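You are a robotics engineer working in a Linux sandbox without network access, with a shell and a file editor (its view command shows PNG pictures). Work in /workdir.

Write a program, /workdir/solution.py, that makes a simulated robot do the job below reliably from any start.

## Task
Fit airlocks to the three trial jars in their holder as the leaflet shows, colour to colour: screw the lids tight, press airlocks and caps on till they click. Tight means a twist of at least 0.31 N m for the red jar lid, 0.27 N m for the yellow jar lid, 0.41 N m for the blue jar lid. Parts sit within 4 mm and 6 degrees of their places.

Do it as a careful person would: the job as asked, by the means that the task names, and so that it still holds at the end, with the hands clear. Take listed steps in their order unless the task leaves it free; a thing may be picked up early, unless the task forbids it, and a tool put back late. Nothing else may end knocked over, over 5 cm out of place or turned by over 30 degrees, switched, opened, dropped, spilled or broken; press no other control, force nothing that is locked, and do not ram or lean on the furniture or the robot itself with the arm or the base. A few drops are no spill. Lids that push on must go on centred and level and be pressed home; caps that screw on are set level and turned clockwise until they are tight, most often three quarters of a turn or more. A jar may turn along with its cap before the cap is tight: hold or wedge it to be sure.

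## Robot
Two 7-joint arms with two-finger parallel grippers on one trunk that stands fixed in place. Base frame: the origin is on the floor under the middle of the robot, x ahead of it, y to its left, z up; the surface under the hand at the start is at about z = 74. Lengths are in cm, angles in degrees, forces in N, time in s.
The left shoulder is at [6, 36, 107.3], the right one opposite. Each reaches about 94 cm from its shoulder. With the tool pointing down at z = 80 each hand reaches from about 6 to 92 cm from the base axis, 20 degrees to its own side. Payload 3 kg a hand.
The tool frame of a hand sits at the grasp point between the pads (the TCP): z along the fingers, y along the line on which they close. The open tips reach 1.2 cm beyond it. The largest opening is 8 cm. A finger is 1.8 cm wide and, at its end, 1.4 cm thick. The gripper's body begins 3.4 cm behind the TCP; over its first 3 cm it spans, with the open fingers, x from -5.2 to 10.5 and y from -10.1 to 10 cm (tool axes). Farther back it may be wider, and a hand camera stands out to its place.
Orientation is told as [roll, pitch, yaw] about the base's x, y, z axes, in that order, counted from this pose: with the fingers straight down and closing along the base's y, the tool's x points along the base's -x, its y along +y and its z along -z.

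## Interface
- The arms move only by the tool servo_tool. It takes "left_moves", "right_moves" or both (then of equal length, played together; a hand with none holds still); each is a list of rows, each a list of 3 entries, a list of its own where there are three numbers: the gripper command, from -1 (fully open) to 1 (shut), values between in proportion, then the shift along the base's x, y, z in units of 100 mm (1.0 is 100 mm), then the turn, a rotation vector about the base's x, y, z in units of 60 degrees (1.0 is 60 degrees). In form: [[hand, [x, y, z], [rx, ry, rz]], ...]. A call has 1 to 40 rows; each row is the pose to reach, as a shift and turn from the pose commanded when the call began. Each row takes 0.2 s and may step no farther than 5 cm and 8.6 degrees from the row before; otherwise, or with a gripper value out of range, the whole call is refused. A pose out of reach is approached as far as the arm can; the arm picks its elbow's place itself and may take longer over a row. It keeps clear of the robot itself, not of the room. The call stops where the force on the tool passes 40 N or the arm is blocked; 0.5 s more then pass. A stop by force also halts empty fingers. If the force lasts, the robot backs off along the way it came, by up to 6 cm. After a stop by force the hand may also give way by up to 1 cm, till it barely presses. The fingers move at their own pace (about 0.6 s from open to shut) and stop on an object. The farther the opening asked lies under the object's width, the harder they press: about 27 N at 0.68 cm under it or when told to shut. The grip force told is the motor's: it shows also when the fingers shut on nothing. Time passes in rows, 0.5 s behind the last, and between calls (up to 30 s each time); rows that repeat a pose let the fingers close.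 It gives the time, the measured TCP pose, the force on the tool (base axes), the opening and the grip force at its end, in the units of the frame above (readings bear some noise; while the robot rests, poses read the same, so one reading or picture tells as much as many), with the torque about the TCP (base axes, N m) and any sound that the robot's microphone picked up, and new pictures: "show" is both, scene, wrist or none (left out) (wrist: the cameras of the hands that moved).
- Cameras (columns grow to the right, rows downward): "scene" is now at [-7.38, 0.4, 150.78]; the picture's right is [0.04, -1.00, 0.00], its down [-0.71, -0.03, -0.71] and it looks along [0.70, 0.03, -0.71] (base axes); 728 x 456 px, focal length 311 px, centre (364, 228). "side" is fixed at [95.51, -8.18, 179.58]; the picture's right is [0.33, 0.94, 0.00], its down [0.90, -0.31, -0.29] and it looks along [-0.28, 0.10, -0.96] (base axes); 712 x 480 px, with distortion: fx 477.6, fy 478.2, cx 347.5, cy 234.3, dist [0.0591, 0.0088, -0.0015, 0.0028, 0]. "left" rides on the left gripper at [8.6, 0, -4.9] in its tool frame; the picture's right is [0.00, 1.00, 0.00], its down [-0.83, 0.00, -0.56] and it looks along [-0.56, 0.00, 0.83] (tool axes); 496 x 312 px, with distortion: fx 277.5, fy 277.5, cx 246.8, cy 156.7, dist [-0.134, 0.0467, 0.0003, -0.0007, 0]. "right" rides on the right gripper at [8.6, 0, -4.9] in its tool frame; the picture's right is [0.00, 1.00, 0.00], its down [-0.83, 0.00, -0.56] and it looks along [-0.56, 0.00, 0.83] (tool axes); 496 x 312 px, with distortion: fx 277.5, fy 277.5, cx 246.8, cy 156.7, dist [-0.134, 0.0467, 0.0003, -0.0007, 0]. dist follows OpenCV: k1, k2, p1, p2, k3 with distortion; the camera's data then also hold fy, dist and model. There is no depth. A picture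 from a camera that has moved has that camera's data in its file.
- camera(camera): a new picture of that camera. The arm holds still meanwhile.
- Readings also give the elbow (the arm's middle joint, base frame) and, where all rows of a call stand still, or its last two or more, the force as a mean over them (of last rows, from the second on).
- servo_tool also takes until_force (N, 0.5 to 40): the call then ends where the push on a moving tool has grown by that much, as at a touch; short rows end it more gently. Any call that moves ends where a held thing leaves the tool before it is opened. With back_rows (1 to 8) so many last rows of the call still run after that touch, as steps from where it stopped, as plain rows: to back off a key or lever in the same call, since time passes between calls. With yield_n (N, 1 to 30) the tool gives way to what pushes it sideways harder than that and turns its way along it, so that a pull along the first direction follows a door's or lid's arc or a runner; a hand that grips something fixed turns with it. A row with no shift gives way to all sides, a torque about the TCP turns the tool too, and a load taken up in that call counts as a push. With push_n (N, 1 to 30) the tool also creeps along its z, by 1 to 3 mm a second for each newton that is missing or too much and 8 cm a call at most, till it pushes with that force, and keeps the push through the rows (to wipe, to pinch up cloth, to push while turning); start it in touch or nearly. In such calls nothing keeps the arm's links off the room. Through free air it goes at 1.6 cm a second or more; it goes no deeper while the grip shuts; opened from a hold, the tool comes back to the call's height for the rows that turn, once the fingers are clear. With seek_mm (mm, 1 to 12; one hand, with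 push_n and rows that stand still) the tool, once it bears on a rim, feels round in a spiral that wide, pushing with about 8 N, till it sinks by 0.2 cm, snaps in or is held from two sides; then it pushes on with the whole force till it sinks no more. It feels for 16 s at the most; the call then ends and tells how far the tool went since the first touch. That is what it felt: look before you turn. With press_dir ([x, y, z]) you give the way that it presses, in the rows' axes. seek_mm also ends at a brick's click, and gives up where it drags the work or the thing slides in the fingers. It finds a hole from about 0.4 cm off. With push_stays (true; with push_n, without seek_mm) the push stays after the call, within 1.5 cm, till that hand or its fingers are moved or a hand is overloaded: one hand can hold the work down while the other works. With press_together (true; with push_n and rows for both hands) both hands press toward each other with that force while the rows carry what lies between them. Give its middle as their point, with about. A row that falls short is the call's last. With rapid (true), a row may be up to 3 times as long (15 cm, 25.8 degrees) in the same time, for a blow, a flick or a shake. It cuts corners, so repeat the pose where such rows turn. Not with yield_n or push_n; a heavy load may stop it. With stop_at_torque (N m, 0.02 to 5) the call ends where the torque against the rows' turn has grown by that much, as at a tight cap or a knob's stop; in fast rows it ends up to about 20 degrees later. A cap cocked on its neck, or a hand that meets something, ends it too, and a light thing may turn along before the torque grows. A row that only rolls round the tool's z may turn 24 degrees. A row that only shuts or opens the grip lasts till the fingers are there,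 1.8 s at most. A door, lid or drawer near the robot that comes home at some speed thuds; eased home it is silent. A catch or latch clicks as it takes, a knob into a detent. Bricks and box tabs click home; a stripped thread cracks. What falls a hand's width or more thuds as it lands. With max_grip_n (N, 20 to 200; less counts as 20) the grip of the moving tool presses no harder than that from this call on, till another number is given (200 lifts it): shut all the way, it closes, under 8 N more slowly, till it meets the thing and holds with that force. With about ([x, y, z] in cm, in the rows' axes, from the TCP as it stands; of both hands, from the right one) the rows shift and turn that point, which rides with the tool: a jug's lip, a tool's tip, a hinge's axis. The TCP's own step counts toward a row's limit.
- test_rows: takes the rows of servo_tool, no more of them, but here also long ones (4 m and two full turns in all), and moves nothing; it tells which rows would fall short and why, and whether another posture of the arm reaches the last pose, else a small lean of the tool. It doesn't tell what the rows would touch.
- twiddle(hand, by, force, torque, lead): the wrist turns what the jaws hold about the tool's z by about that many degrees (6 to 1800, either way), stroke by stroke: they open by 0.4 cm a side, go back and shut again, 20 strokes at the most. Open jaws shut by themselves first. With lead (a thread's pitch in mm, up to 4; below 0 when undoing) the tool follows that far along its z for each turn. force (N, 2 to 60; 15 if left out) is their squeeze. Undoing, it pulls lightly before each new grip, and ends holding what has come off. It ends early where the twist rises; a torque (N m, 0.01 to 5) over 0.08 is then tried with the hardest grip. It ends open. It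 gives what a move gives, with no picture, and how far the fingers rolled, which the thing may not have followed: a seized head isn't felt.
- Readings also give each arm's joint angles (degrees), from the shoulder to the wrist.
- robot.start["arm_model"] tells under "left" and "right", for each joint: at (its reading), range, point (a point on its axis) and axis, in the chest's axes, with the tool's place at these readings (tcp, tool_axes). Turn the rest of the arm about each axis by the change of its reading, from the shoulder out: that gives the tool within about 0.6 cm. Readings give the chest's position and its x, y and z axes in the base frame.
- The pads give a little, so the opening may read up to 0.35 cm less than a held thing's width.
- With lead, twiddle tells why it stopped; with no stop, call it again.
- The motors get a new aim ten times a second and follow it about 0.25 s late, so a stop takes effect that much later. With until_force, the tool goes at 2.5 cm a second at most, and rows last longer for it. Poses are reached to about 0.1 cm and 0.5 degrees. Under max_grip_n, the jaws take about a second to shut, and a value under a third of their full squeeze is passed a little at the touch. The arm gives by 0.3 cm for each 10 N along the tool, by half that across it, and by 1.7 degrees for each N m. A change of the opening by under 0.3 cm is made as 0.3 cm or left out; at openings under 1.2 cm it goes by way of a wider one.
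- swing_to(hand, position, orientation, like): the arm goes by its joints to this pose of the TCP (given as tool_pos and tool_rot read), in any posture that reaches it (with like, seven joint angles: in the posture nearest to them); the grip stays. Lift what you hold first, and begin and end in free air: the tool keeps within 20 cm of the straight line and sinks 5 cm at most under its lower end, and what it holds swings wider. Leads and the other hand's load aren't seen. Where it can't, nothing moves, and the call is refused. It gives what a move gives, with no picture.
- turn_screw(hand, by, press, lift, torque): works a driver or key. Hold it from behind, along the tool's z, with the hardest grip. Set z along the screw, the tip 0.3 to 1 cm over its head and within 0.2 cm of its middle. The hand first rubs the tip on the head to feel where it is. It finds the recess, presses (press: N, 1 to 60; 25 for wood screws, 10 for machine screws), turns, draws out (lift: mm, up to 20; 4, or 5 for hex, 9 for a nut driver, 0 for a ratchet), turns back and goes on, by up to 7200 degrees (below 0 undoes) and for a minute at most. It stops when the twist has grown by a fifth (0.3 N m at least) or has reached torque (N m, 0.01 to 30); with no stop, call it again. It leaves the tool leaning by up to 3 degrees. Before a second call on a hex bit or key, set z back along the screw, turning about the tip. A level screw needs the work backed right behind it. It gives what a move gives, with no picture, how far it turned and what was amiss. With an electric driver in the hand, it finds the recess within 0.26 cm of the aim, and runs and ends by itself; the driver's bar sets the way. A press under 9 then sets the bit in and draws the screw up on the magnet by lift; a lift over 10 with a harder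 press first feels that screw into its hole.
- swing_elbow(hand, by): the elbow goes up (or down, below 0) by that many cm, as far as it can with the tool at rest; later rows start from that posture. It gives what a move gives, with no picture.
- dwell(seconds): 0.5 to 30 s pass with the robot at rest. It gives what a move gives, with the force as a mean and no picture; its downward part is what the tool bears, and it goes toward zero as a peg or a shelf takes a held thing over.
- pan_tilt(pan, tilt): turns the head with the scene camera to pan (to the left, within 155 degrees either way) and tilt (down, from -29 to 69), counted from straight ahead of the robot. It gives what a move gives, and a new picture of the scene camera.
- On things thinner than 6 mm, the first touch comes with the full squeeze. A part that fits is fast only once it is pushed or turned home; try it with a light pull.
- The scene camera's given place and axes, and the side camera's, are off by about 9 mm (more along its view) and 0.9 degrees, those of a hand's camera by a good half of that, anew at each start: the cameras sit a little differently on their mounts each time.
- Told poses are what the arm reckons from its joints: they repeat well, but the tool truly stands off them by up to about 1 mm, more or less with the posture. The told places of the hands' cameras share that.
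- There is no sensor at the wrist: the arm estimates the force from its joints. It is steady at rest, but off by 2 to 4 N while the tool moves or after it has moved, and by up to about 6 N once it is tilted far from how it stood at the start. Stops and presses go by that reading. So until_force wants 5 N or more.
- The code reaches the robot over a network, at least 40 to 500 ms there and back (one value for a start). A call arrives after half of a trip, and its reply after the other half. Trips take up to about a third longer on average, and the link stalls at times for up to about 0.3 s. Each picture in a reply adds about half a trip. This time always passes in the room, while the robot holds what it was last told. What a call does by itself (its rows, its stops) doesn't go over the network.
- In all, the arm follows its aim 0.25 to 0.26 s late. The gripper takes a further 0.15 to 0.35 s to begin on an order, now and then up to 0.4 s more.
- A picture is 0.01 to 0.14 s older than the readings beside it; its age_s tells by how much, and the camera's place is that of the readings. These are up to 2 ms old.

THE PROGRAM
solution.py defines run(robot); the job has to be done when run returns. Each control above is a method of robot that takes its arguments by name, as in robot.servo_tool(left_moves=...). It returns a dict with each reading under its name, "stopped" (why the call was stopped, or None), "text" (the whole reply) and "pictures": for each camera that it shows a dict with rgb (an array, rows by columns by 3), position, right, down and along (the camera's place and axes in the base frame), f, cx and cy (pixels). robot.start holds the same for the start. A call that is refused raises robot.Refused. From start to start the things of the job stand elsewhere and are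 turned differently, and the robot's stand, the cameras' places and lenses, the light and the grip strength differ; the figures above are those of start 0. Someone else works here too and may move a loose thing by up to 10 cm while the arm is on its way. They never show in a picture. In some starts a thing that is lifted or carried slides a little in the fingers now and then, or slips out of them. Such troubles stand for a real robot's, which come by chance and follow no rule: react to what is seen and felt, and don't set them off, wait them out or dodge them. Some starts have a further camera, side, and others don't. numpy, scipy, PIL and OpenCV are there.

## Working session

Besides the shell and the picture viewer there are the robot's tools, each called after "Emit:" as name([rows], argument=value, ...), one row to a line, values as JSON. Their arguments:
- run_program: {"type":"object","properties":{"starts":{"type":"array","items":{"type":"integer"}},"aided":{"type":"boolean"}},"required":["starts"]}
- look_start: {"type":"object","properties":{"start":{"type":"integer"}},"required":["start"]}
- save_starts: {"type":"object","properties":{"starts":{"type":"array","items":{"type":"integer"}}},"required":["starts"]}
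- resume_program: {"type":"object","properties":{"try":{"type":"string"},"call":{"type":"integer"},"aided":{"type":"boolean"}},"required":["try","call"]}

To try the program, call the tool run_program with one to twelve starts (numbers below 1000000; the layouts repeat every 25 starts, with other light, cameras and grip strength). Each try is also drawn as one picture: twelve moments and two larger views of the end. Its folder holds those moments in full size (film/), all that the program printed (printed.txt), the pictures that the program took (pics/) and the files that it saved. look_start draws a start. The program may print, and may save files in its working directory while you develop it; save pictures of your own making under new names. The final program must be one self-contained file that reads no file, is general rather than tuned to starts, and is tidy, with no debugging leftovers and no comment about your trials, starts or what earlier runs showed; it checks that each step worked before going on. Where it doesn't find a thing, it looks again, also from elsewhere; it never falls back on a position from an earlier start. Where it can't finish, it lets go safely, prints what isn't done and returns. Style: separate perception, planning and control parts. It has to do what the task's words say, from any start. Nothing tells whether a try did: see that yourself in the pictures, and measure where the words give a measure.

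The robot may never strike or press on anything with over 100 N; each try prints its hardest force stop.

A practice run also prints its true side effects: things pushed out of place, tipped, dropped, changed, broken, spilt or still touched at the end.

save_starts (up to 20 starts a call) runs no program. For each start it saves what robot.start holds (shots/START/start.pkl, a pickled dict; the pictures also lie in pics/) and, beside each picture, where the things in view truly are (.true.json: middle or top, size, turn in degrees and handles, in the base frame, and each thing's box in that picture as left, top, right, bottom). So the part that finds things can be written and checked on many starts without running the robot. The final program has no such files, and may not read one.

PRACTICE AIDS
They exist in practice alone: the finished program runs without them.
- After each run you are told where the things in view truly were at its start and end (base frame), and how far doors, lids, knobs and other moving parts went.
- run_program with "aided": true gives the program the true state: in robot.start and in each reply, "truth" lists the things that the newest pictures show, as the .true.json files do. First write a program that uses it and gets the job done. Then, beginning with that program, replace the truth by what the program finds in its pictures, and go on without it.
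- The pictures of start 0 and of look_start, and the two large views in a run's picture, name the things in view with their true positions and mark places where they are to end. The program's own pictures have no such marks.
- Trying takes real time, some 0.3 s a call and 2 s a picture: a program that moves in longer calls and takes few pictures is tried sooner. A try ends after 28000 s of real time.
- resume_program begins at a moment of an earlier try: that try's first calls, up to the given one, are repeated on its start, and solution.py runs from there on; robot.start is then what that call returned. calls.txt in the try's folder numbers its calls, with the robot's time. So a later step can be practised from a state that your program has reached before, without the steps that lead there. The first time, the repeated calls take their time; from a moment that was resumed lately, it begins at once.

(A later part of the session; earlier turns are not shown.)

```bash
cd /workdir && cat src/7_control.py src/8_cell.py dev.py lg.sh build.sh
```

```text
# ======================================================================== control: one arm

class Mishap(Exception):
    """A step did not go as planned; the message tells what was seen or felt."""


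class Lost(Mishap):
    """A part isn't where it was; it is likely to lie near the given place."""

    def __init__(self, message, place):
        super().__init__(message)
        self.place = place


class Link:
    """The robot's controls, its latest readings and whether it has heard a click."""

    def __init__(self, robot):
        self.robot, self.reading, self.clicked = robot, robot.start, False

    def call(self, control, **arguments):
        try:
            reply = getattr(self.robot, control)(**arguments)
        except self.robot.Refused as refusal:
            raise Mishap(f"{control} was refused: {refusal}") from None
        self.reading = {**self.reading, **reply}
        self.clicked |= any(sound in str(reply.get("heard")) for sound in ("click", "snap"))
        return reply


def paced(length):
    """The shares of a way, so many full rows long, at which its rows end. They shorten toward the end."""
    shares, left = [], length
    while left > 0.33:
        left -= min(1, 0.18 + 0.45 * left)
        shares.append(1 - left / length)
    return shares + [1.0]


class Arm:
    """Moves one hand. Every move is reckoned from the measured pose."""

    def __init__(self, link, side):
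        self.link, self.side = link, side
        self.kinematics = Kinematics(link.robot.start, side)
        self.camera = Camera()
        self.command = -1.0
        self.held = None  # the part between the fingers, in the tool's frame
        self.width = 0.0  # of that part, as the jaws found it
        self.source = None  # the stance at which it was taken

    def read(self, name):
        return np.array(self.link.reading[f"{self.side}_{name}"], float)

    @property
    def position(self):
        return self.read("tool_pos")

    @property
    def rot(self):
        return Rot.from_euler("xyz", self.read("tool_rot"), degrees=True).as_matrix() @ TOOL_DOWN

    @property
    def joints(self):
        return np.radians(self.read("joint angles"))

    @property
    def opening(self):
        return float(self.read("grip_width"))

    @property
    def load(self):
        """The held part, where it is now."""
        return self.held.in_world(self.position, self.rot)

    @property
    def grasp(self):
        axes = frame_along(self.held.axis)
        return Grasp(-self.held.centre @ axes, axes.T, self.width)

    def play(self, shifts, spins, **options):
        rows = [[self.command, (shift / 10).tolist(), (spin / 60).tolist()] for shift, spin in zip(shifts, spins)]
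        reply = self.link.call("servo_tool", **{f"{self.side}_moves": rows}, **options)
        self.check_load()
        return reply

    def check_load(self):
        if self.held and self.opening < min(self.width - 1.5, self.width / 2):
            part, self.held = self.held, None
            raise Lost(f"the {part} slipped out of the {self.side} hand", self.position)

    def move(self, position, rot=None, **options):
        """Goes along a straight line through free air."""
        shift = position - self.position
        spin = np.zeros(3) if rot is None else Rot.from_matrix(rot @ self.rot.T).as_rotvec(degrees=True)
        shares = paced(max(np.linalg.norm(shift) / 4.5, np.linalg.norm(spin) / 8))
        reply = self.play(np.outer(shares, shift), np.outer(shares, spin), **options)
        if np.linalg.norm(self.position - position) > 1.5 or "force" in str(reply["stopped"]):
            raise Mishap(f"the {self.side} hand fell short: {reply['stopped']}")

    def feel(self, position, force, step=0.5):
        """Creeps toward a point till the push has grown by a force; gives how far it stopped short."""
        shift = position - self.position
        shares = np.linspace(0, 1, int(np.clip(np.linalg.norm(shift) / step, 0, 39)) + 2)[1:]
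        self.play(np.outer(shares, shift), np.outer(shares, np.zeros(3)), until_force=force)
        return float(np.linalg.norm(self.position - position))

    def roll(self, degrees, **options):
        """Turns the tool about its own z."""
        shares = np.linspace(0, 1, int(abs(degrees) / 20) + 2)[1:]
        self.play(np.outer(shares, np.zeros(3)), np.outer(shares, degrees * self.rot[:, 2]), **options)

    def swing(self, joints):
        """Goes to a posture by the joints. Where that is refused, the tool follows the same way by rows."""
        count = 2 + int(np.abs(joints - self.joints).max() / 0.6)
        positions, rots = self.kinematics.forward(np.linspace(self.joints, joints, count))[:2]
        with warnings.catch_warnings(action="ignore"):
            orientation = Rot.from_matrix(rots[-1] @ TOOL_DOWN).as_euler("xyz", degrees=True)
        try:
            reply = self.link.call("swing_to", hand=self.side, position=positions[-1].tolist(),
                                   orientation=orientation.tolist(), like=np.degrees(joints).tolist())
        except Mishap:
            for position, rot in zip(positions[1:], rots[1:]):
                self.move(position, rot)
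            return
        self.check_load()
        if np.linalg.norm(self.position - positions[-1]) > 2:
            raise Mishap(f"the {self.side} arm's swing fell short: {reply['stopped']}")

    def hold_still(self, **options):
        return self.play(np.zeros((1, 3)), np.zeros((1, 3)), **options)

    def open(self, opening=8.0):
        self.held = None
        if abs(self.command - (1 - opening / 4)) > 0.01:
            self.command = float(1 - opening / 4)
            self.hold_still()

    def shut(self, width):
        """Closes the jaws, which are to stop on something of about that width."""
        self.command = 1.0
        self.hold_still()
        self.width = self.opening
        if not -0.65 < self.width - width < 0.45:
            raise Mishap(f"the {self.side} jaws stopped at {self.width:.2f} cm instead of {width:.2f} cm")

    def look(self):
        picture = self.hold_still(show="wrist")["pictures"][self.side]
        return View(picture, self.camera, (self.position, self.rot), self.opening)


# ======================================================================== control: getting about and looking

# Views of the right hand, mirrored for the left: target in the holder's frame, heading, lean, distance.
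OVERVIEW = (((0, 0, 1.8), -60, -10, 29), ((0, 0, 1.8), 0, -15, 30), ((15, -6, -2), 0, 3, 35),
            ((0, 0, 1.8), 70, 10, 31), ((0, 0, 1.8), 150, -25, 31), ((14, -30, -2), 170, -28, 34),
            ((18, -24, -2), 65, 8, 35), ((20, -27, -2), 0, 0, 36), ((-3, -28, -2), 0, -10, 36))


class Cell:
    """The two arms at the bench."""

    def __init__(self, robot):
        self.link = Link(robot)
        self.arms = {side: Arm(self.link, side) for side in SIDES}
        self.models = {side: arm.kinematics for side, arm in self.arms.items()}
        self.head = Camera()
        self.bench = None

    def room(self, but=None):
        return Room(self.bench, [part for part in self.bench.parts if part is not but]) if self.bench else UnseenRoom()

    def travel(self, arm, position, rot, joints=None):
        """Rises, swings across and comes down to a pose."""
        if joints is None:
            (joints,), (strain,) = arm.kinematics.solve(position, rot)
            if np.isinf(strain):
                raise Mishap(f"the {arm.side} hand can't reach {position.round()}")
        near = np.linalg.norm(position - arm.position) < 2.5 and np.abs(joints - arm.joints).max() < 0.3
        if not near:
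            points = np.vstack([PALM_POINTS, finger_points(arm.opening)] + ([arm.held.hull()] if arm.held else []))
            stops, free = plan_way(arm.kinematics, self.room(), (arm.position, arm.rot, arm.joints),
                                   (position, rot, joints), points)
            if free < 0.5:
                raise Mishap(f"no clear way for the {arm.side} hand to {position.round()}")
            rise = arm.kinematics.forward(stops[0])[0][0, 2] - arm.position[2]
            if rise > 0.7:
                arm.move(arm.position + rise * UP)
            for stop in stops[1:]:
                arm.swing(stop)
        if near or np.linalg.norm(position - arm.position) > 0.3:
            arm.move(position, rot)

    def park(self, arm):
        if np.linalg.norm(arm.position - PARKING[arm.side]) > 3:
            self.travel(arm, PARKING[arm.side], tool_axes(0))

    def alone(self, side):
        """An arm, once the other one is out of its way."""
        for other in self.arms.values():
            if other.side != side:
                self.park(other)
        return self.arms[side]

    def stand_by(self, stance):
        """Takes the stance's arm to where its way in begins."""
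        arm = self.alone(stance.side)
        self.travel(arm, stance.position + stance.back, stance.rot, stance.joints)
        return arm

    def spot_holder(self):
        """The holder, roughly, from the head's camera."""
        for arm in self.arms.values():
            self.park(arm)
        for pan, tilt in ((0, 45), (0, 36), (20, 42), (-20, 42)):
            view = View(self.link.call("pan_tilt", pan=pan, tilt=tilt)["pictures"]["scene"], self.head)
            holder = find_fixture([view], "wood", HOLDER_SIZE, TABLE + MAT_SIZE[2] + HOLDER_SIZE[2] / 2,
                                  grid(np.arange(35, 95), np.arange(-45, 45)), upright_rots(-90, 90, 10), 8)
            if holder and holder.rating > LIKELY:
                return holder
        raise Mishap("the holder isn't to be seen")

    def overview(self, holder, aside):
        """Pictures of the whole bench from both hands, their headings turned aside by some degrees."""
        views = []
        for side, sign in SIDES.items():
            arm = self.alone(side)
            arm.open()
            for target, heading, lean, distance in OVERVIEW:
                rot = holder.rot @ tool_axes(aside - sign * heading, lean)
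                with suppress(Mishap):
                    self.travel(arm, viewing_pose(holder.world(np.multiply(target, [1, -sign, 1])), rot, distance), rot)
                    views.append(arm.look())
        return views

    def look_round(self, target, headings=(0, 90, 180, 270), lean=-8, distance=27):
        """Yields pictures of a spot from several sides, with the hand that is nearer to it as far as that will do."""
        arms = sorted(self.arms.values(), key=lambda arm: np.linalg.norm(arm.position - target))
        for heading in headings:
            stances = (plan_look({arm.side: arm.kinematics}, self.room(), target, heading, lean, distance) for arm in arms)
            stance = next(filter(None, stances), None)
            if stance:
                with suppress(Mishap):
                    arm = self.stand_by(stance)
                    arm.open()
                    yield arm.look()

    def survey(self, aside=0):
        """Finds the fixtures and checks the stacks; forgets the loose parts. Gives the pictures."""
        holder = self.bench.holder if self.bench and not aside else self.spot_holder()
        views = self.overview(holder, aside)
        if len(views) < len(OVERVIEW):
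            raise Mishap("too few pictures of the bench could be taken")
        if self.bench:
            self.bench.loose = []
            follow_holder(self.bench, holder, views)
            for colour in COLOURS:
                review_stack(self.bench, colour, views)
        else:
            calibrate(holder, views)
            self.bench = find_fixtures(views, holder) if holder.rating > SURE else None
        if not self.bench:
            raise Mishap("the holder, the mat, the rack and the leaflet weren't all made out")
        return views


# ---------------------------------------------------------------- DEV ONLY
import pickle, time, traceback, sys
np.set_printoptions(suppress=True, linewidth=220, precision=2)
class D:
    f=None; truth={}; floats=[]; recs=[]; n=0; t=0; t0=time.time(); c0=time.process_time(); job=None; views=[]; depth=0; mishaps=0
WALL,MISHAPS=62,6
class Enough(BaseException): pass
def log(*a):
    if D.f is None: D.f=open('dev.txt','w')
    print(f'[{D.n} {D.t:.0f}s w{time.time()-D.t0:.0f}]',*a,file=D.f,flush=True)
_print=print
def print(*a,**k):
    if 'file' not in k: log('PRINT',*a); D.mishaps+=isinstance(a[0],Mishap)
    _print(*a,**k)
NAMES={'jar':'%s trial jar','lid':'%s jar lid','airlock':'%s airlock','cap':'%s airlock cap'}
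def note_truth(o):
    T=o.get('truth')
    if not T: return
    fl=[t for t in T if 'float' in t['name']]
    D.floats=fl+[t for t in D.floats if all(np.linalg.norm(np.subtract(t['centre'],u['centre']))>1.5 for u in fl)][:max(0,6-len(fl))]
    for t in T: t['n']=D.n; D.truth[t['name']]=t
def tru(p):
    if p.kind is FLOAT: return min(D.floats,key=lambda t:np.linalg.norm(t['centre']-p.centre)+.001*(D.n-t['n']),default=None)
    return D.truth.get(NAMES[p.kind.name]%p.colour)
def desc(p):
    t=tru(p); s=f'{p} r{p.rating:.2f} at {p.centre} t{angle_between(p.axis,UP):.1f}'
    return s+(f' ERR{p.centre-t["centre"]} t{t["tilt"]}'+('' if t['n']==D.n else f' (old {t["n"]})') if t else '')
_call=Link.call
def call(self,control,**a):
    if time.time()-D.t0>WALL*60 or D.mishaps>MISHAPS: raise Enough
    try: o=_call(self,control,**a)
    except Mishap as e: log('REFUSED',e,{k:np.round(v) for k,v in a.items() if k in('like','position')},a.get('hand'),self.reading.get(f"{a.get('hand')}_joint angles"),self.reading['left_tool_pos'],self.reading['right_tool_pos']); raise
    D.n+=1; D.t=o.get('time_s',D.t); note_truth(o)
    if o.get('heard'): log('heard',o['heard'])
    if o.get('stopped') and 'as was asked' not in o['stopped']: log('stopped',control,o['stopped'][:160])
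    if control=='swing_to':
        e=np.abs(np.array(o[a['hand']+'_joint angles'])-a['like'])
        if e.max()>12: log('swing posture differs',np.round(a['like']),o[a['hand']+'_joint angles'])
    return o
Link.call=call
def pack(v):
    return dict(png=cv2.imencode('.png',v.rgb)[1],cam=(v.camera.offset.copy(),v.camera.cast.copy()),tool=v.tool,opening=v.opening,
                g={k:getattr(v,k) for k in('told_position','told_axes','focal','middle','dist')})
def pp(p): return (p.kind.name,p.colour,p.centre.copy(),p.rot.copy(),p.rating)
_look=Arm.look
def look(self):
    v=_look(self); v.idx=len(D.views); D.views.append(dict(pack(v),side=self.side,n=D.n,truth=self.link.reading.get('truth'))); return v
Arm.look=look
def wrap(name,after,owner=None):
    g=globals(); f=getattr(owner,name) if owner else g[name]
    def w(*a,**k):
        c=time.process_time(); r=f(*a,**k)
        try: after(r,time.process_time()-c,*a,**k)
        except Exception: log('DEVERR',traceback.format_exc()[-300:])
        return r
    setattr(owner,name,w) if owner else g.__setitem__(name,w)
def rec(tag,prior,r,v): D.recs.append((tag,pp(prior),pp(r),v.idx))
wrap('see_resting',lambda r,c,p,v:(rec('rest',p,r,v),log(f' rest v{v.idx}',desc(r),'moved',r.centre-p.centre,f'{angle_between(r.axis,p.axis):.0f}')))
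wrap('see_held',lambda r,c,p,v:(rec('held',p,r,v),log(f' held v{v.idx}',desc(r.in_world(*v.tool)),'moved',r.centre-p.centre,f'{angle_between(r.axis,p.axis):.1f} w{v.opening}')))
wrap('see_fitted',lambda r,c,p,V:(rec('fitted',p,r,V[0]),log(f' fitted v{V[0].idx}+{len(V)-1}',desc(r),'moved',r.centre-p.centre)) if V else 0)
def _ho(r,c,p,v,end):
    if r is not None:
        P=p.world(circles([(end*FLOAT.half,x) for x in(.2,.45,.7)],16)); g=np.log(v.sample(v.smooth,v.project(P[v.shows(P)])).mean(1)+.02)
        log(f' hollow v{v.idx} end{end} {r:.2f} std {g.std():.2f} d{np.linalg.norm(v.position-p.centre):.0f}')
wrap('hollowness',_ho)
def _bf(r,c,trials,V):
    f=sys._getframe(2); n=f.f_code.co_name
    if n=='follow_base':
        st=f.f_locals['stack']; t=[t for t in(tru(p) for p in st[:3]) if t and t['n']==D.n] if st else [D.truth.get('jar holder')]
        log(f' base v{V[0].idx} {f.f_locals["colour"]}/{len(st)} r{r.rating:.2f}',r.centre[:2],'moved',(r.centre-trials[0][0].centre)[:2],*([f'ERR{(r.centre-t[-1]["centre"])[:2]}'] if t and t[-1] else []))
    if n=='review_stack': log(' review',desc(r))
wrap('best_fit',_bf)
wrap('find_parts',lambda r,c,B,V,W,area:log(f'find_parts {c:.0f}s v{V[0].idx}..{V[-1].idx} {len(r)}/{len(W)}',*['\n      '+desc(p) for p in r]))
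wrap('calibrate',lambda r,c,h,V:log(f'calibrate {len(V)} views r{h.rating:.2f}',h.centre,D.truth.get('jar holder',{}).get('centre')))
wrap('find_fixtures',lambda r,c,V,h:log('fixtures',r and [(round(t.rating,2),h.local(t.centre)) for t in(r.mat,r.rack,r.leaflet)]))
def _plan(r,c,job,kind,colours):
    save_state()
    if r:
        p,s,col=r; log(f'PLAN {c:.1f}s {p} -> {col} {s.side} cost {s.cost:.2f} open {s.opening:.1f} w{s.grasp.width:.1f} off {s.grasp.offset} slant {angle_between(s.grasp.rot[:,2],-UP):.0f} lean {angle_between(s.rot[:,2],-UP):.0f}')
    else: log(f'PLAN {c:.1f}s none')
wrap('plan',_plan,Job)
wrap('plan_way',lambda r,c,*a:log(f' way {c:.1f}s free {r[1]:.1f} n{0 if r[0] is None else len(r[0])-1}') if r[1]<2.5 or c>.7 or len(r[0])>2 else 0)
wrap('feel',lambda r,c,arm,pos,force,*a:log(f'  feel {force} short {r:.2f}',arm.position,'F',arm.read('wrist_force'),arm.held and desc(arm.load)),Arm)
wrap('shut',lambda r,c,arm,w:log(f'  shut {arm.width:.2f}/{w:.2f} F{arm.read("grip_force")}'),Arm)
wrap('roll',lambda r,c,arm,d,**k:log(f'  roll {d}',arm.position,'q7',arm.read('joint angles')[6],arm.read('moment'),*[(n,t['centre'][2],t['yaw']) for n,t in D.truth.items() if t['n']==D.n and ('jar' in n) and np.linalg.norm((t['centre']-arm.position)[:2])<2]) if k else 0,Arm)
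def _mv(r,c,arm,*a,**k):
    if sys._getframe(2).f_code.co_name=='twist_tight':
        R=arm.link.reading; log('  tw',R['left_moment'][2],R['right_moment'][2],R['left_wrist_force'],*[t['yaw'] for n,t in sorted(D.truth.items()) if t['n']==D.n and 'jar' in n and 'holder' not in n and np.linalg.norm((t['centre']-arm.position)[:2])<2])
wrap('move',_mv,Arm)
def state():
    J=D.job; B=J.bench
    return dict(n=D.n,fix=[(t.centre,t.rot) for t in(B.holder,B.mat,B.rack,B.leaflet)],loose=[pp(p) for p in B.loose],stacks={c:[pp(p) for p in s] for c,s in B.stacks.items()},
                tight=[p.colour for p in J.tight],cams={s:(a.camera.offset,a.camera.cast) for s,a in J.cell.arms.items()},reading={k:v for k,v in J.cell.link.reading.items() if k not in('pictures','text','truth')},
                commands={s:a.command for s,a in J.cell.arms.items()})
D.states=[]
def save_state(): D.states.append(state())
_tighten=tighten
def tighten(cell,colour): save_state(); log('TIGHTEN',colour); _tighten(cell,colour)
KINDS={k.name:k for k in SEATS}
def unp(t): k=KINDS[t[0]]; return Part(k.shape(t[1]),t[2].copy(),t[3].copy(),t[4],k,t[1])
def bench_of(S):
    hs=holder_shape(); shapes=[hs[hs.point[:,2]>HOLDER_SIZE[2]/2-.01],None,None,None]
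    return Bench(*[Thing(s,*f) for s,f in zip(shapes,S['fix'])],[unp(t) for t in S['loose']],[],{c:[unp(t) for t in s] for c,s in S['stacks'].items()})
RESUME=None
def run(robot):
    note_truth(robot.start)
    if RESUME:
        S=pickle.loads(RESUME); robot.start.update({**S['reading'],**robot.start}) ; D.n=S['n']
    job=D.job=Job(robot)
    if RESUME:
        job.cell.bench=B=bench_of(S); job.tight={B.stacks[c][1] for c in S['tight']}; job.surveys=1; sv=job.survey
        for s,a in job.cell.arms.items(): a.camera.offset,a.camera.cast=S['cams'][s]; a.command=S['commands'][s]
        job.survey=lambda:setattr(job,'survey',sv)
    try: job.work()
    except Enough: print('DEV CAP',[job.step_of(c) for c in COLOURS])
    except Exception: print(traceback.format_exc()[-1500:])
    finally:
        try:
            with suppress(Enough): job.finish()
        finally:
            pickle.dump(dict(views=D.views,recs=D.recs,states=D.states),open('log.pkl','wb')); log("END cpu",round(time.process_time()-D.c0),"MB",__import__("resource").getrusage(0).ru_maxrss//1024)
#!/bin/bash
# lg.sh run from to [grep -v pattern]
grep -v '^      ' runs/$1/dev.txt | sed -E 's/^\[([0-9]+) [0-9]+s (w[0-9]+)\]/\1/; s/ +/ /g; s/\[ /[/g; s/ \]/]/g' | awk -v a=$2 -v b=$3 '$1>=a && $1<=b' | grep -Ev "${4:-zzzz}" | cut -c1-${W:-160}
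#!/bin/bash
# build.sh [dev [extra.py]]
cd /workdir; cat src/*.py > solution.py
[ "$1" = dev ] && cat dev.py >> solution.py
[ -n "$2" ] && cat $2 >> solution.py
python3 -m py_compile solution.py && wc -l solution.py
```

```bash
cd /workdir && ls runs | tail -15; grep -n "PRINT\|stopped\|REFUSED\|posture" runs/021_start125/dev.txt | cut -c1-220
```

```text
019_start107
019_start108
019_start110
019_start112
020_start11
021_start101
021_start106
021_start114
021_start115
021_start117
021_start119
021_start120
021_start125
021_start128
021_start133
157:[316 642s w1143] PRINT the blue airlock isn't where it was
170:[346 704s w1242] PRINT the right hand fell short: None
205:[478 1029s w1710] PRINT the left hand fell short: None
234:[541 1167s w1914] PRINT the left hand fell short: None
263:[601 1305s w2127] PRINT the left hand fell short: None
295:[728 1621s w2566] PRINT the left hand fell short: None
320:[782 1736s w2739] stopped servo_tool stopped in row 1 (right hand): the held thing left the tool; the commanded pose is now the measured one
322:[783 1739s w2743] PRINT the yellow airlock slipped out of the right hand
323:[783 1739s w2743] PRINT DEV CAP [3, 3, 3]
```

```bash
cd /workdir && for s in 101 106 114 115 117 119 120 128 133; do echo == $s; grep "PRINT\|stopped\|REFUSED\|posture" runs/021_start$s/dev.txt | grep -v "stack: done" | cut -c1-200; done
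```

```text
== 101
[88 184s w359] REFUSED swing_to was refused: it found no way there; nothing moved {'position': array([ 53., -17., 102.]), 'like': array([44., 45., -0., 57., 14., 93., 43.])} left [-19.3, 46.4, 22.8, 6
[159 312s w577] stopped servo_tool stopped in row 2 (left hand): the held thing left the tool; the commanded pose is now the measured one
[160 314s w579] PRINT the blue lid slipped out of the left hand
[299 554s w1040] REFUSED swing_to was refused: it found no way there; nothing moved {'position': array([ 65.,  11., 118.]), 'like': array([ 21.,  56.,  10.,  31.,  52., 102., -93.])} right [-64.3, 29.
[397 734s w1370] REFUSED swing_to was refused: it found no way there; nothing moved {'position': array([ 65.,   1., 102.]), 'like': array([  10.,   58.,    9.,   56.,   61.,  110., -119.])} right [10.
[438 822s w1518] PRINT the white float isn't where it was
[451 872s w1590] PRINT the white float isn't where it was
[520 1018s w1855] PRINT the right hand fell short: None
[634 1260s w2195] PRINT no airlock for the yellow stack is found and in reach
[748 1521s w2546] PRINT the yellow airlock isn't where it was
[865 1774s w2917] PRINT no airlock for the yellow stack is found and in reach
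[865 1774s w2917] PRINT DEV CAP [5, 3, 6]
== 106
[299 576s w1159] stopped swing_to stopped (right hand): the held thing left the tool; the commanded pose is now the measured one
[300 578s w1161] PRINT the blue airlock slipped out of the right hand
[349 698s w1366] PRINT the yellow airlock isn't where it was
== 114
[300 581s w1268] PRINT the red airlock isn't where it was
[320 657s w1395] REFUSED swing_to was refused: it found no way there; nothing moved {'position': array([ 62.,  27., 110.]), 'like': array([ 56.,  53., -27.,  44.,  47.,  69., 114.])} right [-28.9, 16.
[337 691s w1448] PRINT the red airlock isn't where it was
[356 727s w1495] REFUSED swing_to was refused: it found no way there; nothing moved {'position': array([ 65.,  11., 114.]), 'like': array([ 26.,  48.,   5.,  43.,  36.,  95., -97.])} right [55.6, 49.4
[378 777s w1591] REFUSED swing_to was refused: it found no way there; nothing moved {'position': array([ 48.,  20., 106.]), 'like': array([50., 27., -5., 85., 32., 70., 97.])} right [-18.0, 56.9, 39.7
[405 826s w1671] REFUSED swing_to was refused: it found no way there; nothing moved {'position': array([ 65.,   1., 106.]), 'like': array([  99.,   39.,  -72.,  112., -113.,   20., -202.])} right [36.
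[432 876s w1776] REFUSED swing_to was refused: it found no way there; nothing moved {'position': array([ 65.,  -9., 106.]), 'like': array([  -1.,   48.,    9.,   73.,   67.,  114., -123.])} right [6.0
== 115
[84 166s w402] REFUSED swing_to was refused: it found no way there; nothing moved {'position': array([65.,  1., 98.]), 'like': array([ 81.,  32., -50., 113., 100.,  18., -83.])} left [-21.2, 55.1, 3.9
[177 316s w694] PRINT the blue lid doesn't take its thread
[251 475s w933] PRINT the blue lid doesn't take its thread
[358 700s w1361] PRINT the red lid doesn't take its thread
[465 926s w1817] PRINT the yellow lid doesn't take its thread
[591 1222s w2285] PRINT the yellow lid doesn't take its thread
[662 1376s w2553] PRINT the yellow lid doesn't take its thread
[732 1523s w2834] PRINT the yellow lid doesn't take its thread
[732 1523s w2834] PRINT DEV CAP [2, 1, 2]
== 117
[126 265s w492] stopped servo_tool stopped in row 1 (left hand): the force on the tool passed its limit at 40 N (the readings are from after the stop); the commanded pose is now the measured one
[142 298s w560] PRINT the left jaws stopped at 3.47 cm instead of 5.50 cm
[347 732s w1310] stopped servo_tool stopped in row 7 (right hand): the held thing left the tool; the commanded pose is now the measured one
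[348 734s w1314] PRINT the yellow airlock slipped out of the right hand
== 119
[168 295s w535] stopped servo_tool stopped in row 2 (left hand): the held thing left the tool; the commanded pose is now the measured one
[169 296s w536] PRINT the blue lid slipped out of the left hand
[328 576s w1089] REFUSED swing_to was refused: it found no way there; nothing moved {'position': array([ 44.,  24., 102.]), 'like': array([52., 29., -1., 88., 34., 63., 80.])} right [11.1, 56.6, 2.1, 
[344 604s w1133] stopped servo_tool stopped in row 2 (right hand): the held thing left the tool; the commanded pose is now the measured one
[344 604s w1133] PRINT the red airlock slipped out of the right hand
[408 733s w1343] swing posture differs [ 77.   2. -49. 121. -21.  57. -31.] [63.6, 1.4, -36.1, 120.5, -21.7, 57.4, -30.4]
[449 823s w1499] PRINT the white float can't be fitted as it is held
[508 934s w1673] swing posture differs [ 27.  -1.  -4. 140.  10.  63.  17.] [5.8, -1.3, 17.2, 139.7, 10.3, 63.2, 16.7]
[576 1103s w1908] PRINT no float for the red stack is found and in reach
== 120
[288 529s w956] PRINT the red airlock doesn't click
[397 744s w1311] REFUSED swing_to was refused: it found no way there; nothing moved {'position': array([ 60.,   1., 102.]), 'like': array([ 102.,   29.,  -65.,  122., -115.,   33., -203.])} right [64.
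== 128
== 133
[269 522s w1061] REFUSED swing_to was refused: it found no way there; nothing moved {'position': array([57., 28., 94.]), 'like': array([54., 52., -9., 63., 33., 54., 91.])} right [-21.0, 23.7, 27.9, 1
[351 685s w1364] stopped servo_tool stopped in row 1 (right hand): the held thing left the tool; the commanded pose is now the measured one
[352 688s w1368] PRINT the red airlock slipped out of the right hand
```

```bash
cd /workdir && W=220 ./lg.sh 021_start125 316 480 " way "; sed -n '340,348p' runs/021_start125/calls.txt | cut -c1-400
```

```text
316 rest v51 blue airlock r0.23 at [83.88 3.78 76.35] t60.9 ERR[-0.42 0.78 0.45] t79 moved [0.98 -1.3 0.] 18
316 PRINT the blue airlock isn't where it was
327 find_parts 1s v52..55 1/1 
327 PLAN 0.9s red airlock -> red right cost 0.00 open 4.9 w3.3 off [0. 0. 2.4] slant 30 lean 30
333 rest v56 red airlock r0.58 at [77.92 -18.79 79.3] t0.0 ERR[-0.08 0.21 -0.] t0 moved [-0.04 0.15 -0.] 0
335 feel 10 short 0.06 [77.86 -18.8 81.7] F [0.8 0.5 2.] None
336 shut 3.16/3.30 F31.6
341 held v57 red airlock r0.59 at [65.13 15.59 94.02] t0.6 ERR[-0.07 0.09 -0.08] t1 moved [0.01 -0.01 0.] 0.5 w3.16
341 base v57 red/2 r0.92 [64.89 15.56] moved [-0.25 -0.04] ERR[-0.11 -0.04]
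343 feel 7 short 0.43 [64.87 15.62 92.15] F [2.7 1.1 6.5] red airlock r0.59 at [64.87 15.62 89.72] t0.2 ERR[-0.03 0.12 -0.08] t1
344 heard snap
344 feel 22 short 1.44 [64.97 15.7 91.98] F [0.9 1. 26.7] red airlock r0.59 at [64.98 15.71 89.55] t0.5 ERR[-0.02 0.11 -0.05] t0
346 PRINT the right hand fell short: None
388 fitted v58+17 red lid r0.67 at [64.94 15.58 86.57] t0.2 ERR[-0.06 -0.02 -0.03] t0 moved [0.02 0.07 -0.03]
388 review red airlock r0.44 at [65. 15.6 89.6] t0.1 ERR[-0. -0. -0.] t0
388 fitted v58+17 yellow lid r0.89 at [64.85 5.99 86.58] t0.0 ERR[-0.05 -0.01 -0.02] t0 moved [-0.25 0.08 -0.02]
388 review yellow airlock r0.19 at [65.42 5.77 89.6] t0.0 ERR[-28.78 32.17 13.9] t90
388 fitted v58+17 blue lid r0.90 at [64.66 -3.55 86.56] t0.1 ERR[-0.04 0.05 -0.04] t0 moved [0.02 0.04 -0.04]
388 review blue airlock r0.17 at [65.08 -3.5 89.6] t0.1 ERR[-19.22 -6.5 13.7] t79
388 find_parts 14s v58..75 8/8 
390 rest v76 white float r0.69 at [62.94 -21.69 76.05] t90.0 ERR[-0.06 0.01 0.05] t90 moved [0.06 0.02 -0.] 0
390 hollow v76 end-1 0.75 std 0.29 d14
394 rest v77 white float r0.51 at [76.57 -30.47 75.05] t90.0 ERR[-0.13 0.13 -0.05] t90 moved [0.03 0.04 0.] 0
394 hollow v77 end-1 0.51 std 0.22 d14
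398 rest v78 white float r0.41 at [60.65 -38.32 75.05] t90.0 ERR[-2.35 -16.62 -0.95] t90 moved [0.01 -0.32 0.] 5
461 find_parts 4s v58..102 0/1
461 PLAN 1.3s red airlock -> red left cost 0.00 open 4.9 w3.3 off [0. 0. 2.4] slant 30 lean 30
466 rest v103 red airlock r0.53 at [65.05 15.59 89.6] t0.1 ERR[0.05 -0.01 -0.] t0 moved [0.05 -0.01 0.] 0
468 feel 10 short 0.04 [65.05 15.62 91.99] F [0.6 0.8 1.5] None
469 shut 3.20/3.30 F32.2
470 feel 22 short 1.60 [65.1 15.62 92.01] F [0.8 1.5 2.8] red airlock r0.44 at [65.07 15.6 89.6] t0.1 ERR[0.07 0. -0.] t0
475 feel 8 short 1.51 [64.93 15.51 94.71] F [2.5 0.6 4.] None
476 feel 22 short 1.50 [64.97 15.48 94.7] F [2.8 1. 5.9] None
477 feel 30 short 1.47 [65.05 15.49 94.66] F [-1.9 3.1 30.5] None
478 PRINT the left hand fell short: None
340 691.4 s servo_tool
341 692.3 s servo_tool
342 693.8 s servo_tool
343 696.3 s servo_tool
344 701.0 s servo_tool
345 703.2 s servo_tool
346 704.5 s servo_tool
347 705.9 s servo_tool
348 708.6 s swing_to
```

```bash
cd /workdir && ls runs/021_start125 runs/021_start125/film; W=220 ./lg.sh 021_start125 480 783 " way |fitted|review|hollow"
```

```text
runs/021_start125:
calls.txt
dev.txt
film
film.png
log.pkl
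pics
printed.txt
solution.py

runs/021_start125/film:
00_0s.png
01_48s.png
02_119s.png
03_191s.png
04_314s.png
05_434s.png
06_675s.png
07_847s.png
08_1037s.png
09_1276s.png
10_1478s.png
11_1739s.png
519 find_parts 10s v104..121 8/8 
521 rest v122 white float r0.63 at [62.9 -21.69 76.05] t90.0 ERR[-0.1 0.01 0.05] t90 moved [0.04 0.05 -0.] 1
524 rest v123 white float r0.71 at [76.58 -30.58 75.05] t90.0 ERR[-0.12 0.02 -0.05] t90 moved [0.03 -0.07 0.] 0
524 PLAN 2.0s red airlock -> red left cost 0.00 open 4.9 w3.3 off [0. 0. 2.4] slant 30 lean 30
529 rest v124 red airlock r0.53 at [65.08 15.6 89.6] t0.2 ERR[0.08 -0. 0.] t0 moved [0.09 0.01 0.] 0
531 feel 10 short 0.03 [65.07 15.62 91.99] F [1.9 2.5 3.4] None
532 shut 3.20/3.30 F32.3
533 feel 22 short 1.60 [65.12 15.58 91.99] F [-0.3 2.5 4.9] red airlock r0.44 at [65.12 15.58 89.6] t0.2 ERR[0.02 -0.02 0.] t0
538 feel 8 short 1.50 [64.99 15.47 94.7] F [0.9 2. 4.5] None
539 feel 22 short 1.51 [64.89 15.37 94.7] F [0.1 1.4 5.5] None
540 feel 30 short 1.48 [65.02 15.36 94.67] F [-3.1 2.1 33.6] None
541 PRINT the left hand fell short: None
580 find_parts 14s v125..142 8/8 
582 rest v143 white float r0.71 at [62.87 -21.7 76.05] t90.0 ERR[-0.13 0.1 0.05] t90 moved [-0.01 0.04 -0.] 0
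584 rest v144 white float r0.74 at [76.58 -30.57 75.05] t90.0 ERR[-0.12 0.03 -0.05] t90 moved [0.03 -0.03 0.] 1
584 PLAN 1.7s red airlock -> red left cost 0.00 open 4.9 w3.3 off [0. 0. 2.4] slant 30 lean 30
589 rest v145 red airlock r0.51 at [65.04 15.59 89.6] t0.1 ERR[0.04 -0.01 -0.] t0 moved [0.02 0.03 0.] 0
591 feel 10 short 0.07 [65.1 15.6 91.97] F [2. 0.5 3.9] None
592 shut 3.20/3.30 F31.9
593 feel 22 short 1.60 [65.1 15.62 91.97] F [0.9 1.9 5.] red airlock r0.46 at [65.1 15.62 89.6] t0.2 ERR[-0. 0.02 -0.] t0
598 feel 8 short 1.47 [64.89 15.49 94.67] F [1.7 1. 5.3] None
599 feel 22 short 1.49 [65.01 15.43 94.69] F [1.3 0.3 7.2] None
600 feel 30 short 1.47 [65.06 15.42 94.66] F [-1.3 2.9 30.2] None
601 PRINT the left hand fell short: None
642 find_parts 15s v146..163 7/8 
644 rest v164 white float r0.71 at [62.92 -21.69 76.05] t90.0 ERR[-0.08 0.11 0.05] t90 moved [0.03 0.05 -0.] 0
648 rest v165 white float r0.51 at [76.57 -30.48 75.05] t90.0 ERR[-0.13 0.12 -0.05] t90 moved [0.03 0.04 0.] 0
711 find_parts 4s v146..189 0/1
711 PLAN 1.3s red airlock -> red left cost 0.00 open 4.9 w3.3 off [0. 0. 2.4] slant 30 lean 30
716 rest v190 red airlock r0.52 at [65.05 15.59 89.6] t0.1 ERR[0.05 -0.01 -0.] t0 moved [0.01 -0.01 0.] 0
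718 feel 10 short 0.09 [65.09 15.67 92.] F [0.5 -1.1 3.1] None
719 shut 3.20/3.30 F31.6
720 feel 22 short 1.60 [65.18 15.65 92.] F [0.7 1.2 3.3] red airlock r0.44 at [65.1 15.63 89.6] t0.5 ERR[0.1 0.03 -0.] t0
725 feel 8 short 1.49 [64.98 15.51 94.69] F [1.7 0.6 4.] None
726 feel 22 short 1.52 [65.16 15.42 94.7] F [1.1 0.2 4.9] None
727 feel 30 short 1.48 [65.11 15.41 94.67] F [1.7 2.4 30.1] None
728 PRINT the left hand fell short: None
769 find_parts 11s v191..208 8/8 
771 rest v209 white float r0.70 at [62.91 -21.71 76.05] t90.0 ERR[-0.09 0.09 0.05] t90 moved [0.03 0.04 -0.] 0
774 rest v210 white float r0.70 at [76.58 -30.59 75.05] t90.0 ERR[-0.12 0.01 -0.05] t90 moved [0.02 -0.09 0.] 0
774 PLAN 3.2s yellow airlock -> None right cost 5.06 open 8.0 w6.1 off [1.6 0. 0.85] slant 101 lean 43
777 rest v211 yellow airlock r0.77 at [94.08 -26.25 75.65] t90.0 ERR[-0.12 0.15 -0.05] t90 moved [-0.1 0.08 0.] 2
779 feel 10 short 0.08 [94.36 -25.38 77.3] F [2.9 0.7 1.8] None
780 shut 6.16/6.10 F32.1
782 stopped servo_tool stopped in row 1 (right hand): the held thing left the tool; the commanded pose is now the measured one
782 held v212 yellow airlock r0.57 at [94.1 -26.24 78.66] t90.0 ERR[-0.9 -0.74 2.96] t90 moved [0. 0. 0.] 0.0 w5.16
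783 PRINT the yellow airlock slipped out of the right hand
783 PRINT DEV CAP [3, 3, 3]
783 END cpu 182 MB 264
```

```bash
cd /workdir && W=200 ./lg.sh 021_start120 262 350 " way |hollow"
```

```text
264 rest v46 red airlock r0.48 at [68.62 -22.63 78.21] t40.2 ERR[0.12 0.07 0.61] t53 moved [-0.09 1.02 -0.] 12
264 PLAN 0.4s red airlock -> red right cost 0.34 open 4.9 w3.3 off [0.6 0. 2.4] slant 30 lean 13
266 rest v47 red airlock r0.52 at [68.63 -22.6 78.21] t40.2 ERR[0.13 0.1 0.61] t53 moved [0. 0.04 -0.] 1
268 feel 10 short 0.04 [67.75 -21.95 80.44] F [-0.9 -0.6 -0.2] None
269 shut 3.01/3.30 F25.1
274 held v48 red airlock r0.48 at [59.77 10.57 93.9] t0.3 ERR[-0.03 -0.43 0.4] t13 moved [0.06 -0.01 0.05] 0.3 w3.01
274 base v48 red/2 r0.91 [59.83 10.56] moved [0.04 -0.08] ERR[0.03 -0.04]
276 feel 7 short 2.26 [59.79 10.08 94.04] F [-0.3 -0.7 -0.3] red airlock r0.48 at [59.87 10.7 91.56] t0.3 ERR[-0.03 0. 0.26] t25
279 feel 7 short 0.71 [60. 10.01 92.49] F [0.5 0.1 1.9] red airlock r0.48 at [60.08 10.61 90.] t0.2 ERR[0.08 0.51 -0.1] t46
280 feel 22 short 1.29 [60.13 10.15 92.17] F [0. 4.5 21.3] red airlock r0.48 at [60.24 10.77 89.69] t0.8 ERR[0.14 0.87 -0.41] t59
281 heard thud
285 feel 8 short 0.07 [59.85 10.58 93.13] F [0.1 -0.7 0.3] None
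286 feel 22 short 0.08 [59.86 10.6 93.26] F [-0.9 -1.1 -0.4] None
287 feel 30 short 0.06 [59.79 10.53 93.22] F [-1.6 -0.3 -0.8] None
288 PRINT the red airlock doesn't click
330 fitted v49+17 red lid r0.92 at [59.93 10.56 86.58] t0.1 ERR[0.03 0.06 -0.02] t0 moved [0.08 -0.01 -0.02]
330 review red airlock r0.17 at [60. 10.95 89.6] t0.0 ERR[-3.7 -14.65 12.9] t90
330 fitted v49+17 yellow lid r0.92 at [59.65 1.03 86.6] t0.0 ERR[-0.05 0.03 -0.] t0 moved [0.01 0.01 -0.]
330 review yellow airlock r0.24 at [59.41 1.08 91.94] t16.0 ERR[-5.19 24.78 15.34] t90
330 fitted v49+17 blue lid r0.91 at [59.87 -8.59 86.57] t0.2 ERR[-0.03 0.01 -0.03] t0 moved [-0.1 0.07 -0.03]
330 review blue airlock r0.19 at [60.33 -8.51 89.6] t0.0 ERR[-5.07 8.39 13.] t90
330 find_parts 19s v49..66 9/9 
333 rest v67 white float r0.72 at [79.27 -21.2 75.05] t90.0 ERR[0.07 -0. 0.05] t90 moved [0.1 -0.04 0.] 0
337 rest v68 white float r0.74 at [78.8 -28.59 75.04] t90.0 ERR[-0.1 0.01 0.04] t90 moved [-0.03 0.02 -0.] 1
337 PLAN 1.2s red airlock -> red left cost 0.51 open 4.9 w3.3 off [0. 0. 2.4] slant 80 lean 10
342 rest v69 red airlock r0.78 at [63.63 25.56 76.66] t90.0 ERR[-0.07 -0.04 -0.04] t90 moved [-0.04 -0.1 0.] 0
344 feel 10 short 0.01 [62.44 23.48 76.66] F [-1.9 -2. 0.6] None
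345 shut 3.14/3.30 F24.9
```

```bash
cd /workdir && W=200 ./lg.sh 021_start101 405 640 " way |hollow"
```

```text
405 held v66 white float r0.56 at [64.55 1.26 97.57] t0.1 ERR[0.15 -0.14 -0.13] t3 moved [0.11 0.01 0.12] 0.1 w1.98
405 base v66 blue/3 r0.67 [64.78 1.23] moved [0.16 0.01] ERR[-0.02 -0.07]
407 feel 7 short 0.10 [65.22 0.79 95.1] F [0.8 -7.6 0.8] white float r0.56 at [64.85 1.14 93.23] t0.4 ERR[0.15 -0.16 -0.07] t2
410 fitted v67+0 white float r0.00 at [64.78 1.23 90.8] t0.0 ERR[-0.02 0.03 -0.] t0 moved [0. 0. 0.]
416 fitted v68+0 white float r0.63 at [64.75 1.21 90.8] t0.0 ERR[-0.05 0.01 -0.] t0 moved [-0.04 -0.02 -0.]
416 base v68 blue/4 r0.54 [64.78 1.32] moved [-0. 0.09] ERR[-0.02 0.02]
416 PLAN 4.5s white float -> yellow left cost 1.40 open 3.7 w2.1 off [0. 0. 1.7] slant 10 lean 10
421 rest v69 white float r0.77 at [75.41 12.92 76.65] t0.0 ERR[0.11 0.02 0.05] t0 moved [0.19 0.09 -0.] 0
423 feel 10 short 0.09 [75.41 12.92 78.44] F [1.2 0. -2.1] None
424 shut 2.01/2.10 F35.2
429 held v70 white float r0.63 at [64.98 10.85 97.73] t0.3 ERR[-0.12 0.05 0.03] t0 moved [-0.07 0.01 -0.04] 0.3 w2.01
429 base v70 yellow/3 r0.53 [64.87 10.85] moved [-0.1 -0.01] ERR[-0.13 -0.05]
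431 feel 7 short 0.06 [64.76 10.89 95.17] F [-0.5 -0.6 0.8] white float r0.63 at [64.84 10.84 93.44] t0.3 ERR[-0.16 0.04 -0.06] t1
434 fitted v71+0 white float r0.60 at [64.81 10.84 90.79] t0.0 ERR[-0.19 0.04 -0.01] t0 moved [-0.06 -0.02 -0.]
434 base v71 yellow/4 r0.53 [64.87 10.88] moved [-0.01 0.03] ERR[-0.13 -0.02]
434 PLAN 16.8s white float -> red right cost 1.28 open 3.7 w2.1 off [0. 0. 1.7] slant 10 lean 10
438 rest v72 white float r0.49 at [71.02 -17.3 76.65] t0.0 ERR[-0.08 -0. 0.05] t0 moved [-0.03 0.02 -0.] 0
438 PRINT the white float isn't where it was
448 find_parts 0s v73..76 1/1 
448 PLAN 14.7s white float -> red right cost 1.28 open 3.7 w2.1 off [0. 0. 1.7] slant 10 lean 10
451 rest v77 white float r0.49 at [71.02 -17.31 76.65] t0.0 ERR[-0.08 -0.01 0.05] t0 moved [-0.07 0.02 -0.] 0
451 PRINT the white float isn't where it was
460 find_parts 0s v78..81 1/1 
463 rest v82 white float r0.63 at [71.03 -17.33 76.65] t0.0 ERR[-0.07 -0.03 0.05] t0 moved [-0.06 0. -0.] 0
463 PLAN 15.1s white float -> red right cost 1.28 open 3.7 w2.1 off [0. 0. 1.7] slant 10 lean 10
468 rest v83 white float r0.52 at [71.07 -17.3 76.65] t0.0 ERR[-0.03 -0. 0.05] t0 moved [0.04 0.02 -0.] 0
470 feel 10 short 0.04 [71.06 -17.33 78.37] F [-1.6 -3.9 0.3] None
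471 shut 2.01/2.10 F34.9
476 held v84 white float r0.71 at [65.11 20.67 97.75] t0.7 ERR[0.01 0.07 -0.05] t1 moved [-0.04 -0.02 -0.07] 0.5 w2.01
476 base v84 red/3 r0.51 [65.01 20.64] moved [-0.04 -0.05] ERR[0.01 0.04]
478 feel 7 short 0.04 [64.99 20.62 95.07] F [-1.5 -2.6 -0.7] white float r0.71 at [65.03 20.63 93.41] t0.4 ERR[0.03 0.03 0.01] t1
481 fitted v85+0 white float r0.63 at [64.94 20.54 90.79] t0.0 ERR[-0.06 0.04 -0.01] t0 moved [-0.08 -0.1 -0.]
481 base v85 red/4 r0.52 [64.98 20.61] moved [-0.03 -0.03] ERR[-0.02 0.01]
481 PLAN 0.2s blue cap -> blue left cost 0.06 open 5.5 w3.9 off [0. 0. 0.8] slant 0 lean 0
488 rest v86 blue cap r0.88 at [62.74 -14.59 75.6] t0.0 ERR[-0.16 0.01 -0.] t0 moved [-0.14 0.06 -0.] 0
490 feel 10 short 0.02 [62.75 -14.59 76.41] F [2.4 1.4 -0.4] None
491 shut 3.76/3.90 F34.9
496 held v87 blue cap r0.76 at [64.72 1.32 96.64] t0.9 ERR[0.02 0.02 -0.06] t1 moved [-0.03 -0.02 -0.02] 0.6 w3.76
496 base v87 blue/4 r0.53 [64.76 1.3] moved [-0.02 -0.02] ERR[-0.04 0.]
498 feel 7 short 0.49 [64.84 1.24 94.17] F [0.2 -0.4 1.3] blue cap r0.76 at [64.8 1.25 93.38] t0.4 ERR[0. -0.05 -0.02] t1
499 heard snap
499 feel 22 short 1.39 [64.87 1.28 93.96] F [0. 1.2 0.5] blue cap r0.76 at [64.84 1.29 93.17] t0.3 ERR[0.04 -0.01 -0.03] t0
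502 fitted v88+0 blue cap r0.90 at [64.79 1.27 93.19] t0.2 ERR[-0.01 -0.03 -0.01] t0 moved [0.03 -0.03 -0.01]
502 base v88 blue/5 r0.44 [64.8 1.28] moved [0.04 -0.02] ERR[0. -0.02]
502 PLAN 0.4s yellow cap -> yellow right cost 0.06 open 5.5 w3.9 off [0. 0. 0.8] slant 0 lean 0
507 rest v89 yellow cap r0.92 at [51.59 4.05 74.6] t0.0 ERR[-0.01 0.05 -0.] t0 moved [0.02 0.05 -0.] 0
509 feel 10 short 0.06 [51.6 4.1 75.4] F [-0.7 -4.5 -1.] None
510 shut 3.78/3.90 F35.1
515 held v90 yellow cap r0.82 at [64.82 10.86 96.66] t0.3 ERR[-0.08 0.06 0.06] t0 moved [-0.04 0.02 -0.04] 0.4 w3.78
515 base v90 yellow/4 r0.53 [64.92 10.88] moved [0.06 0.] ERR[-0.08 -0.02]
517 feel 7 short 0.51 [65.05 10.93 94.14] F [-1.5 -4.4 7.2] yellow cap r0.82 at [65.03 10.93 93.39] t0.5 ERR[-0.07 0.03 0.09] t0
518 heard snap
518 feel 22 short 1.20 [65.14 11. 93.73] F [-5.7 -4.7 25.4] yellow cap r0.82 at [65.12 11. 92.98] t0.9 ERR[0.02 0. -0.22] t1
520 PRINT the right hand fell short: None
564 fitted v91+17 white float r0.62 at [64.93 20.47 90.78] t0.1 ERR[-0.07 -0.03 -0.02] t0 moved [-0.03 -0.1 -0.02]
564 review red cap r0.21 at [64.48 20.59 93.2] t0.1 ERR[-5.62 28.59 17.6] t0
564 fitted v91+17 white float r0.20 at [64.53 10.72 90.8] t0.1 ERR[-0.37 -0.08 -0.] t0 moved [-0.36 -0.12 -0.]
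564 fitted v91+17 yellow airlock r0.28 at [64.96 10.87 89.6] t0.0 ERR[-0.04 -0.03 0.] t0 moved [0.06 0.03 0.]
564 fitted v91+17 yellow lid r0.59 at [64.91 10.88 86.59] t0.1 ERR[-0.09 -0.02 -0.01] t0 moved [0.02 0.04 -0.01]
564 review yellow airlock r0.34 at [64.83 10.82 90.27] t3.7 ERR[-0.17 -0.08 0.67] t0
564 fitted v91+17 blue cap r0.84 at [64.78 1.29 93.23] t0.1 ERR[-0.02 -0.01 0.03] t0 moved [0.02 0.05 0.03]
564 find_parts 7s v91..108 2/4 
566 rest v109 white float r0.37 at [60.53 -34.2 75.05] t90.0 ERR[-4.37 -35.4 -15.75] t0 moved [-0.25 -1.03 -0.] 8
634 find_parts 11s v91..133 0/3
634 PLAN 0.1s none
634 PRINT no airlock for the yellow stack is found and in reach
```

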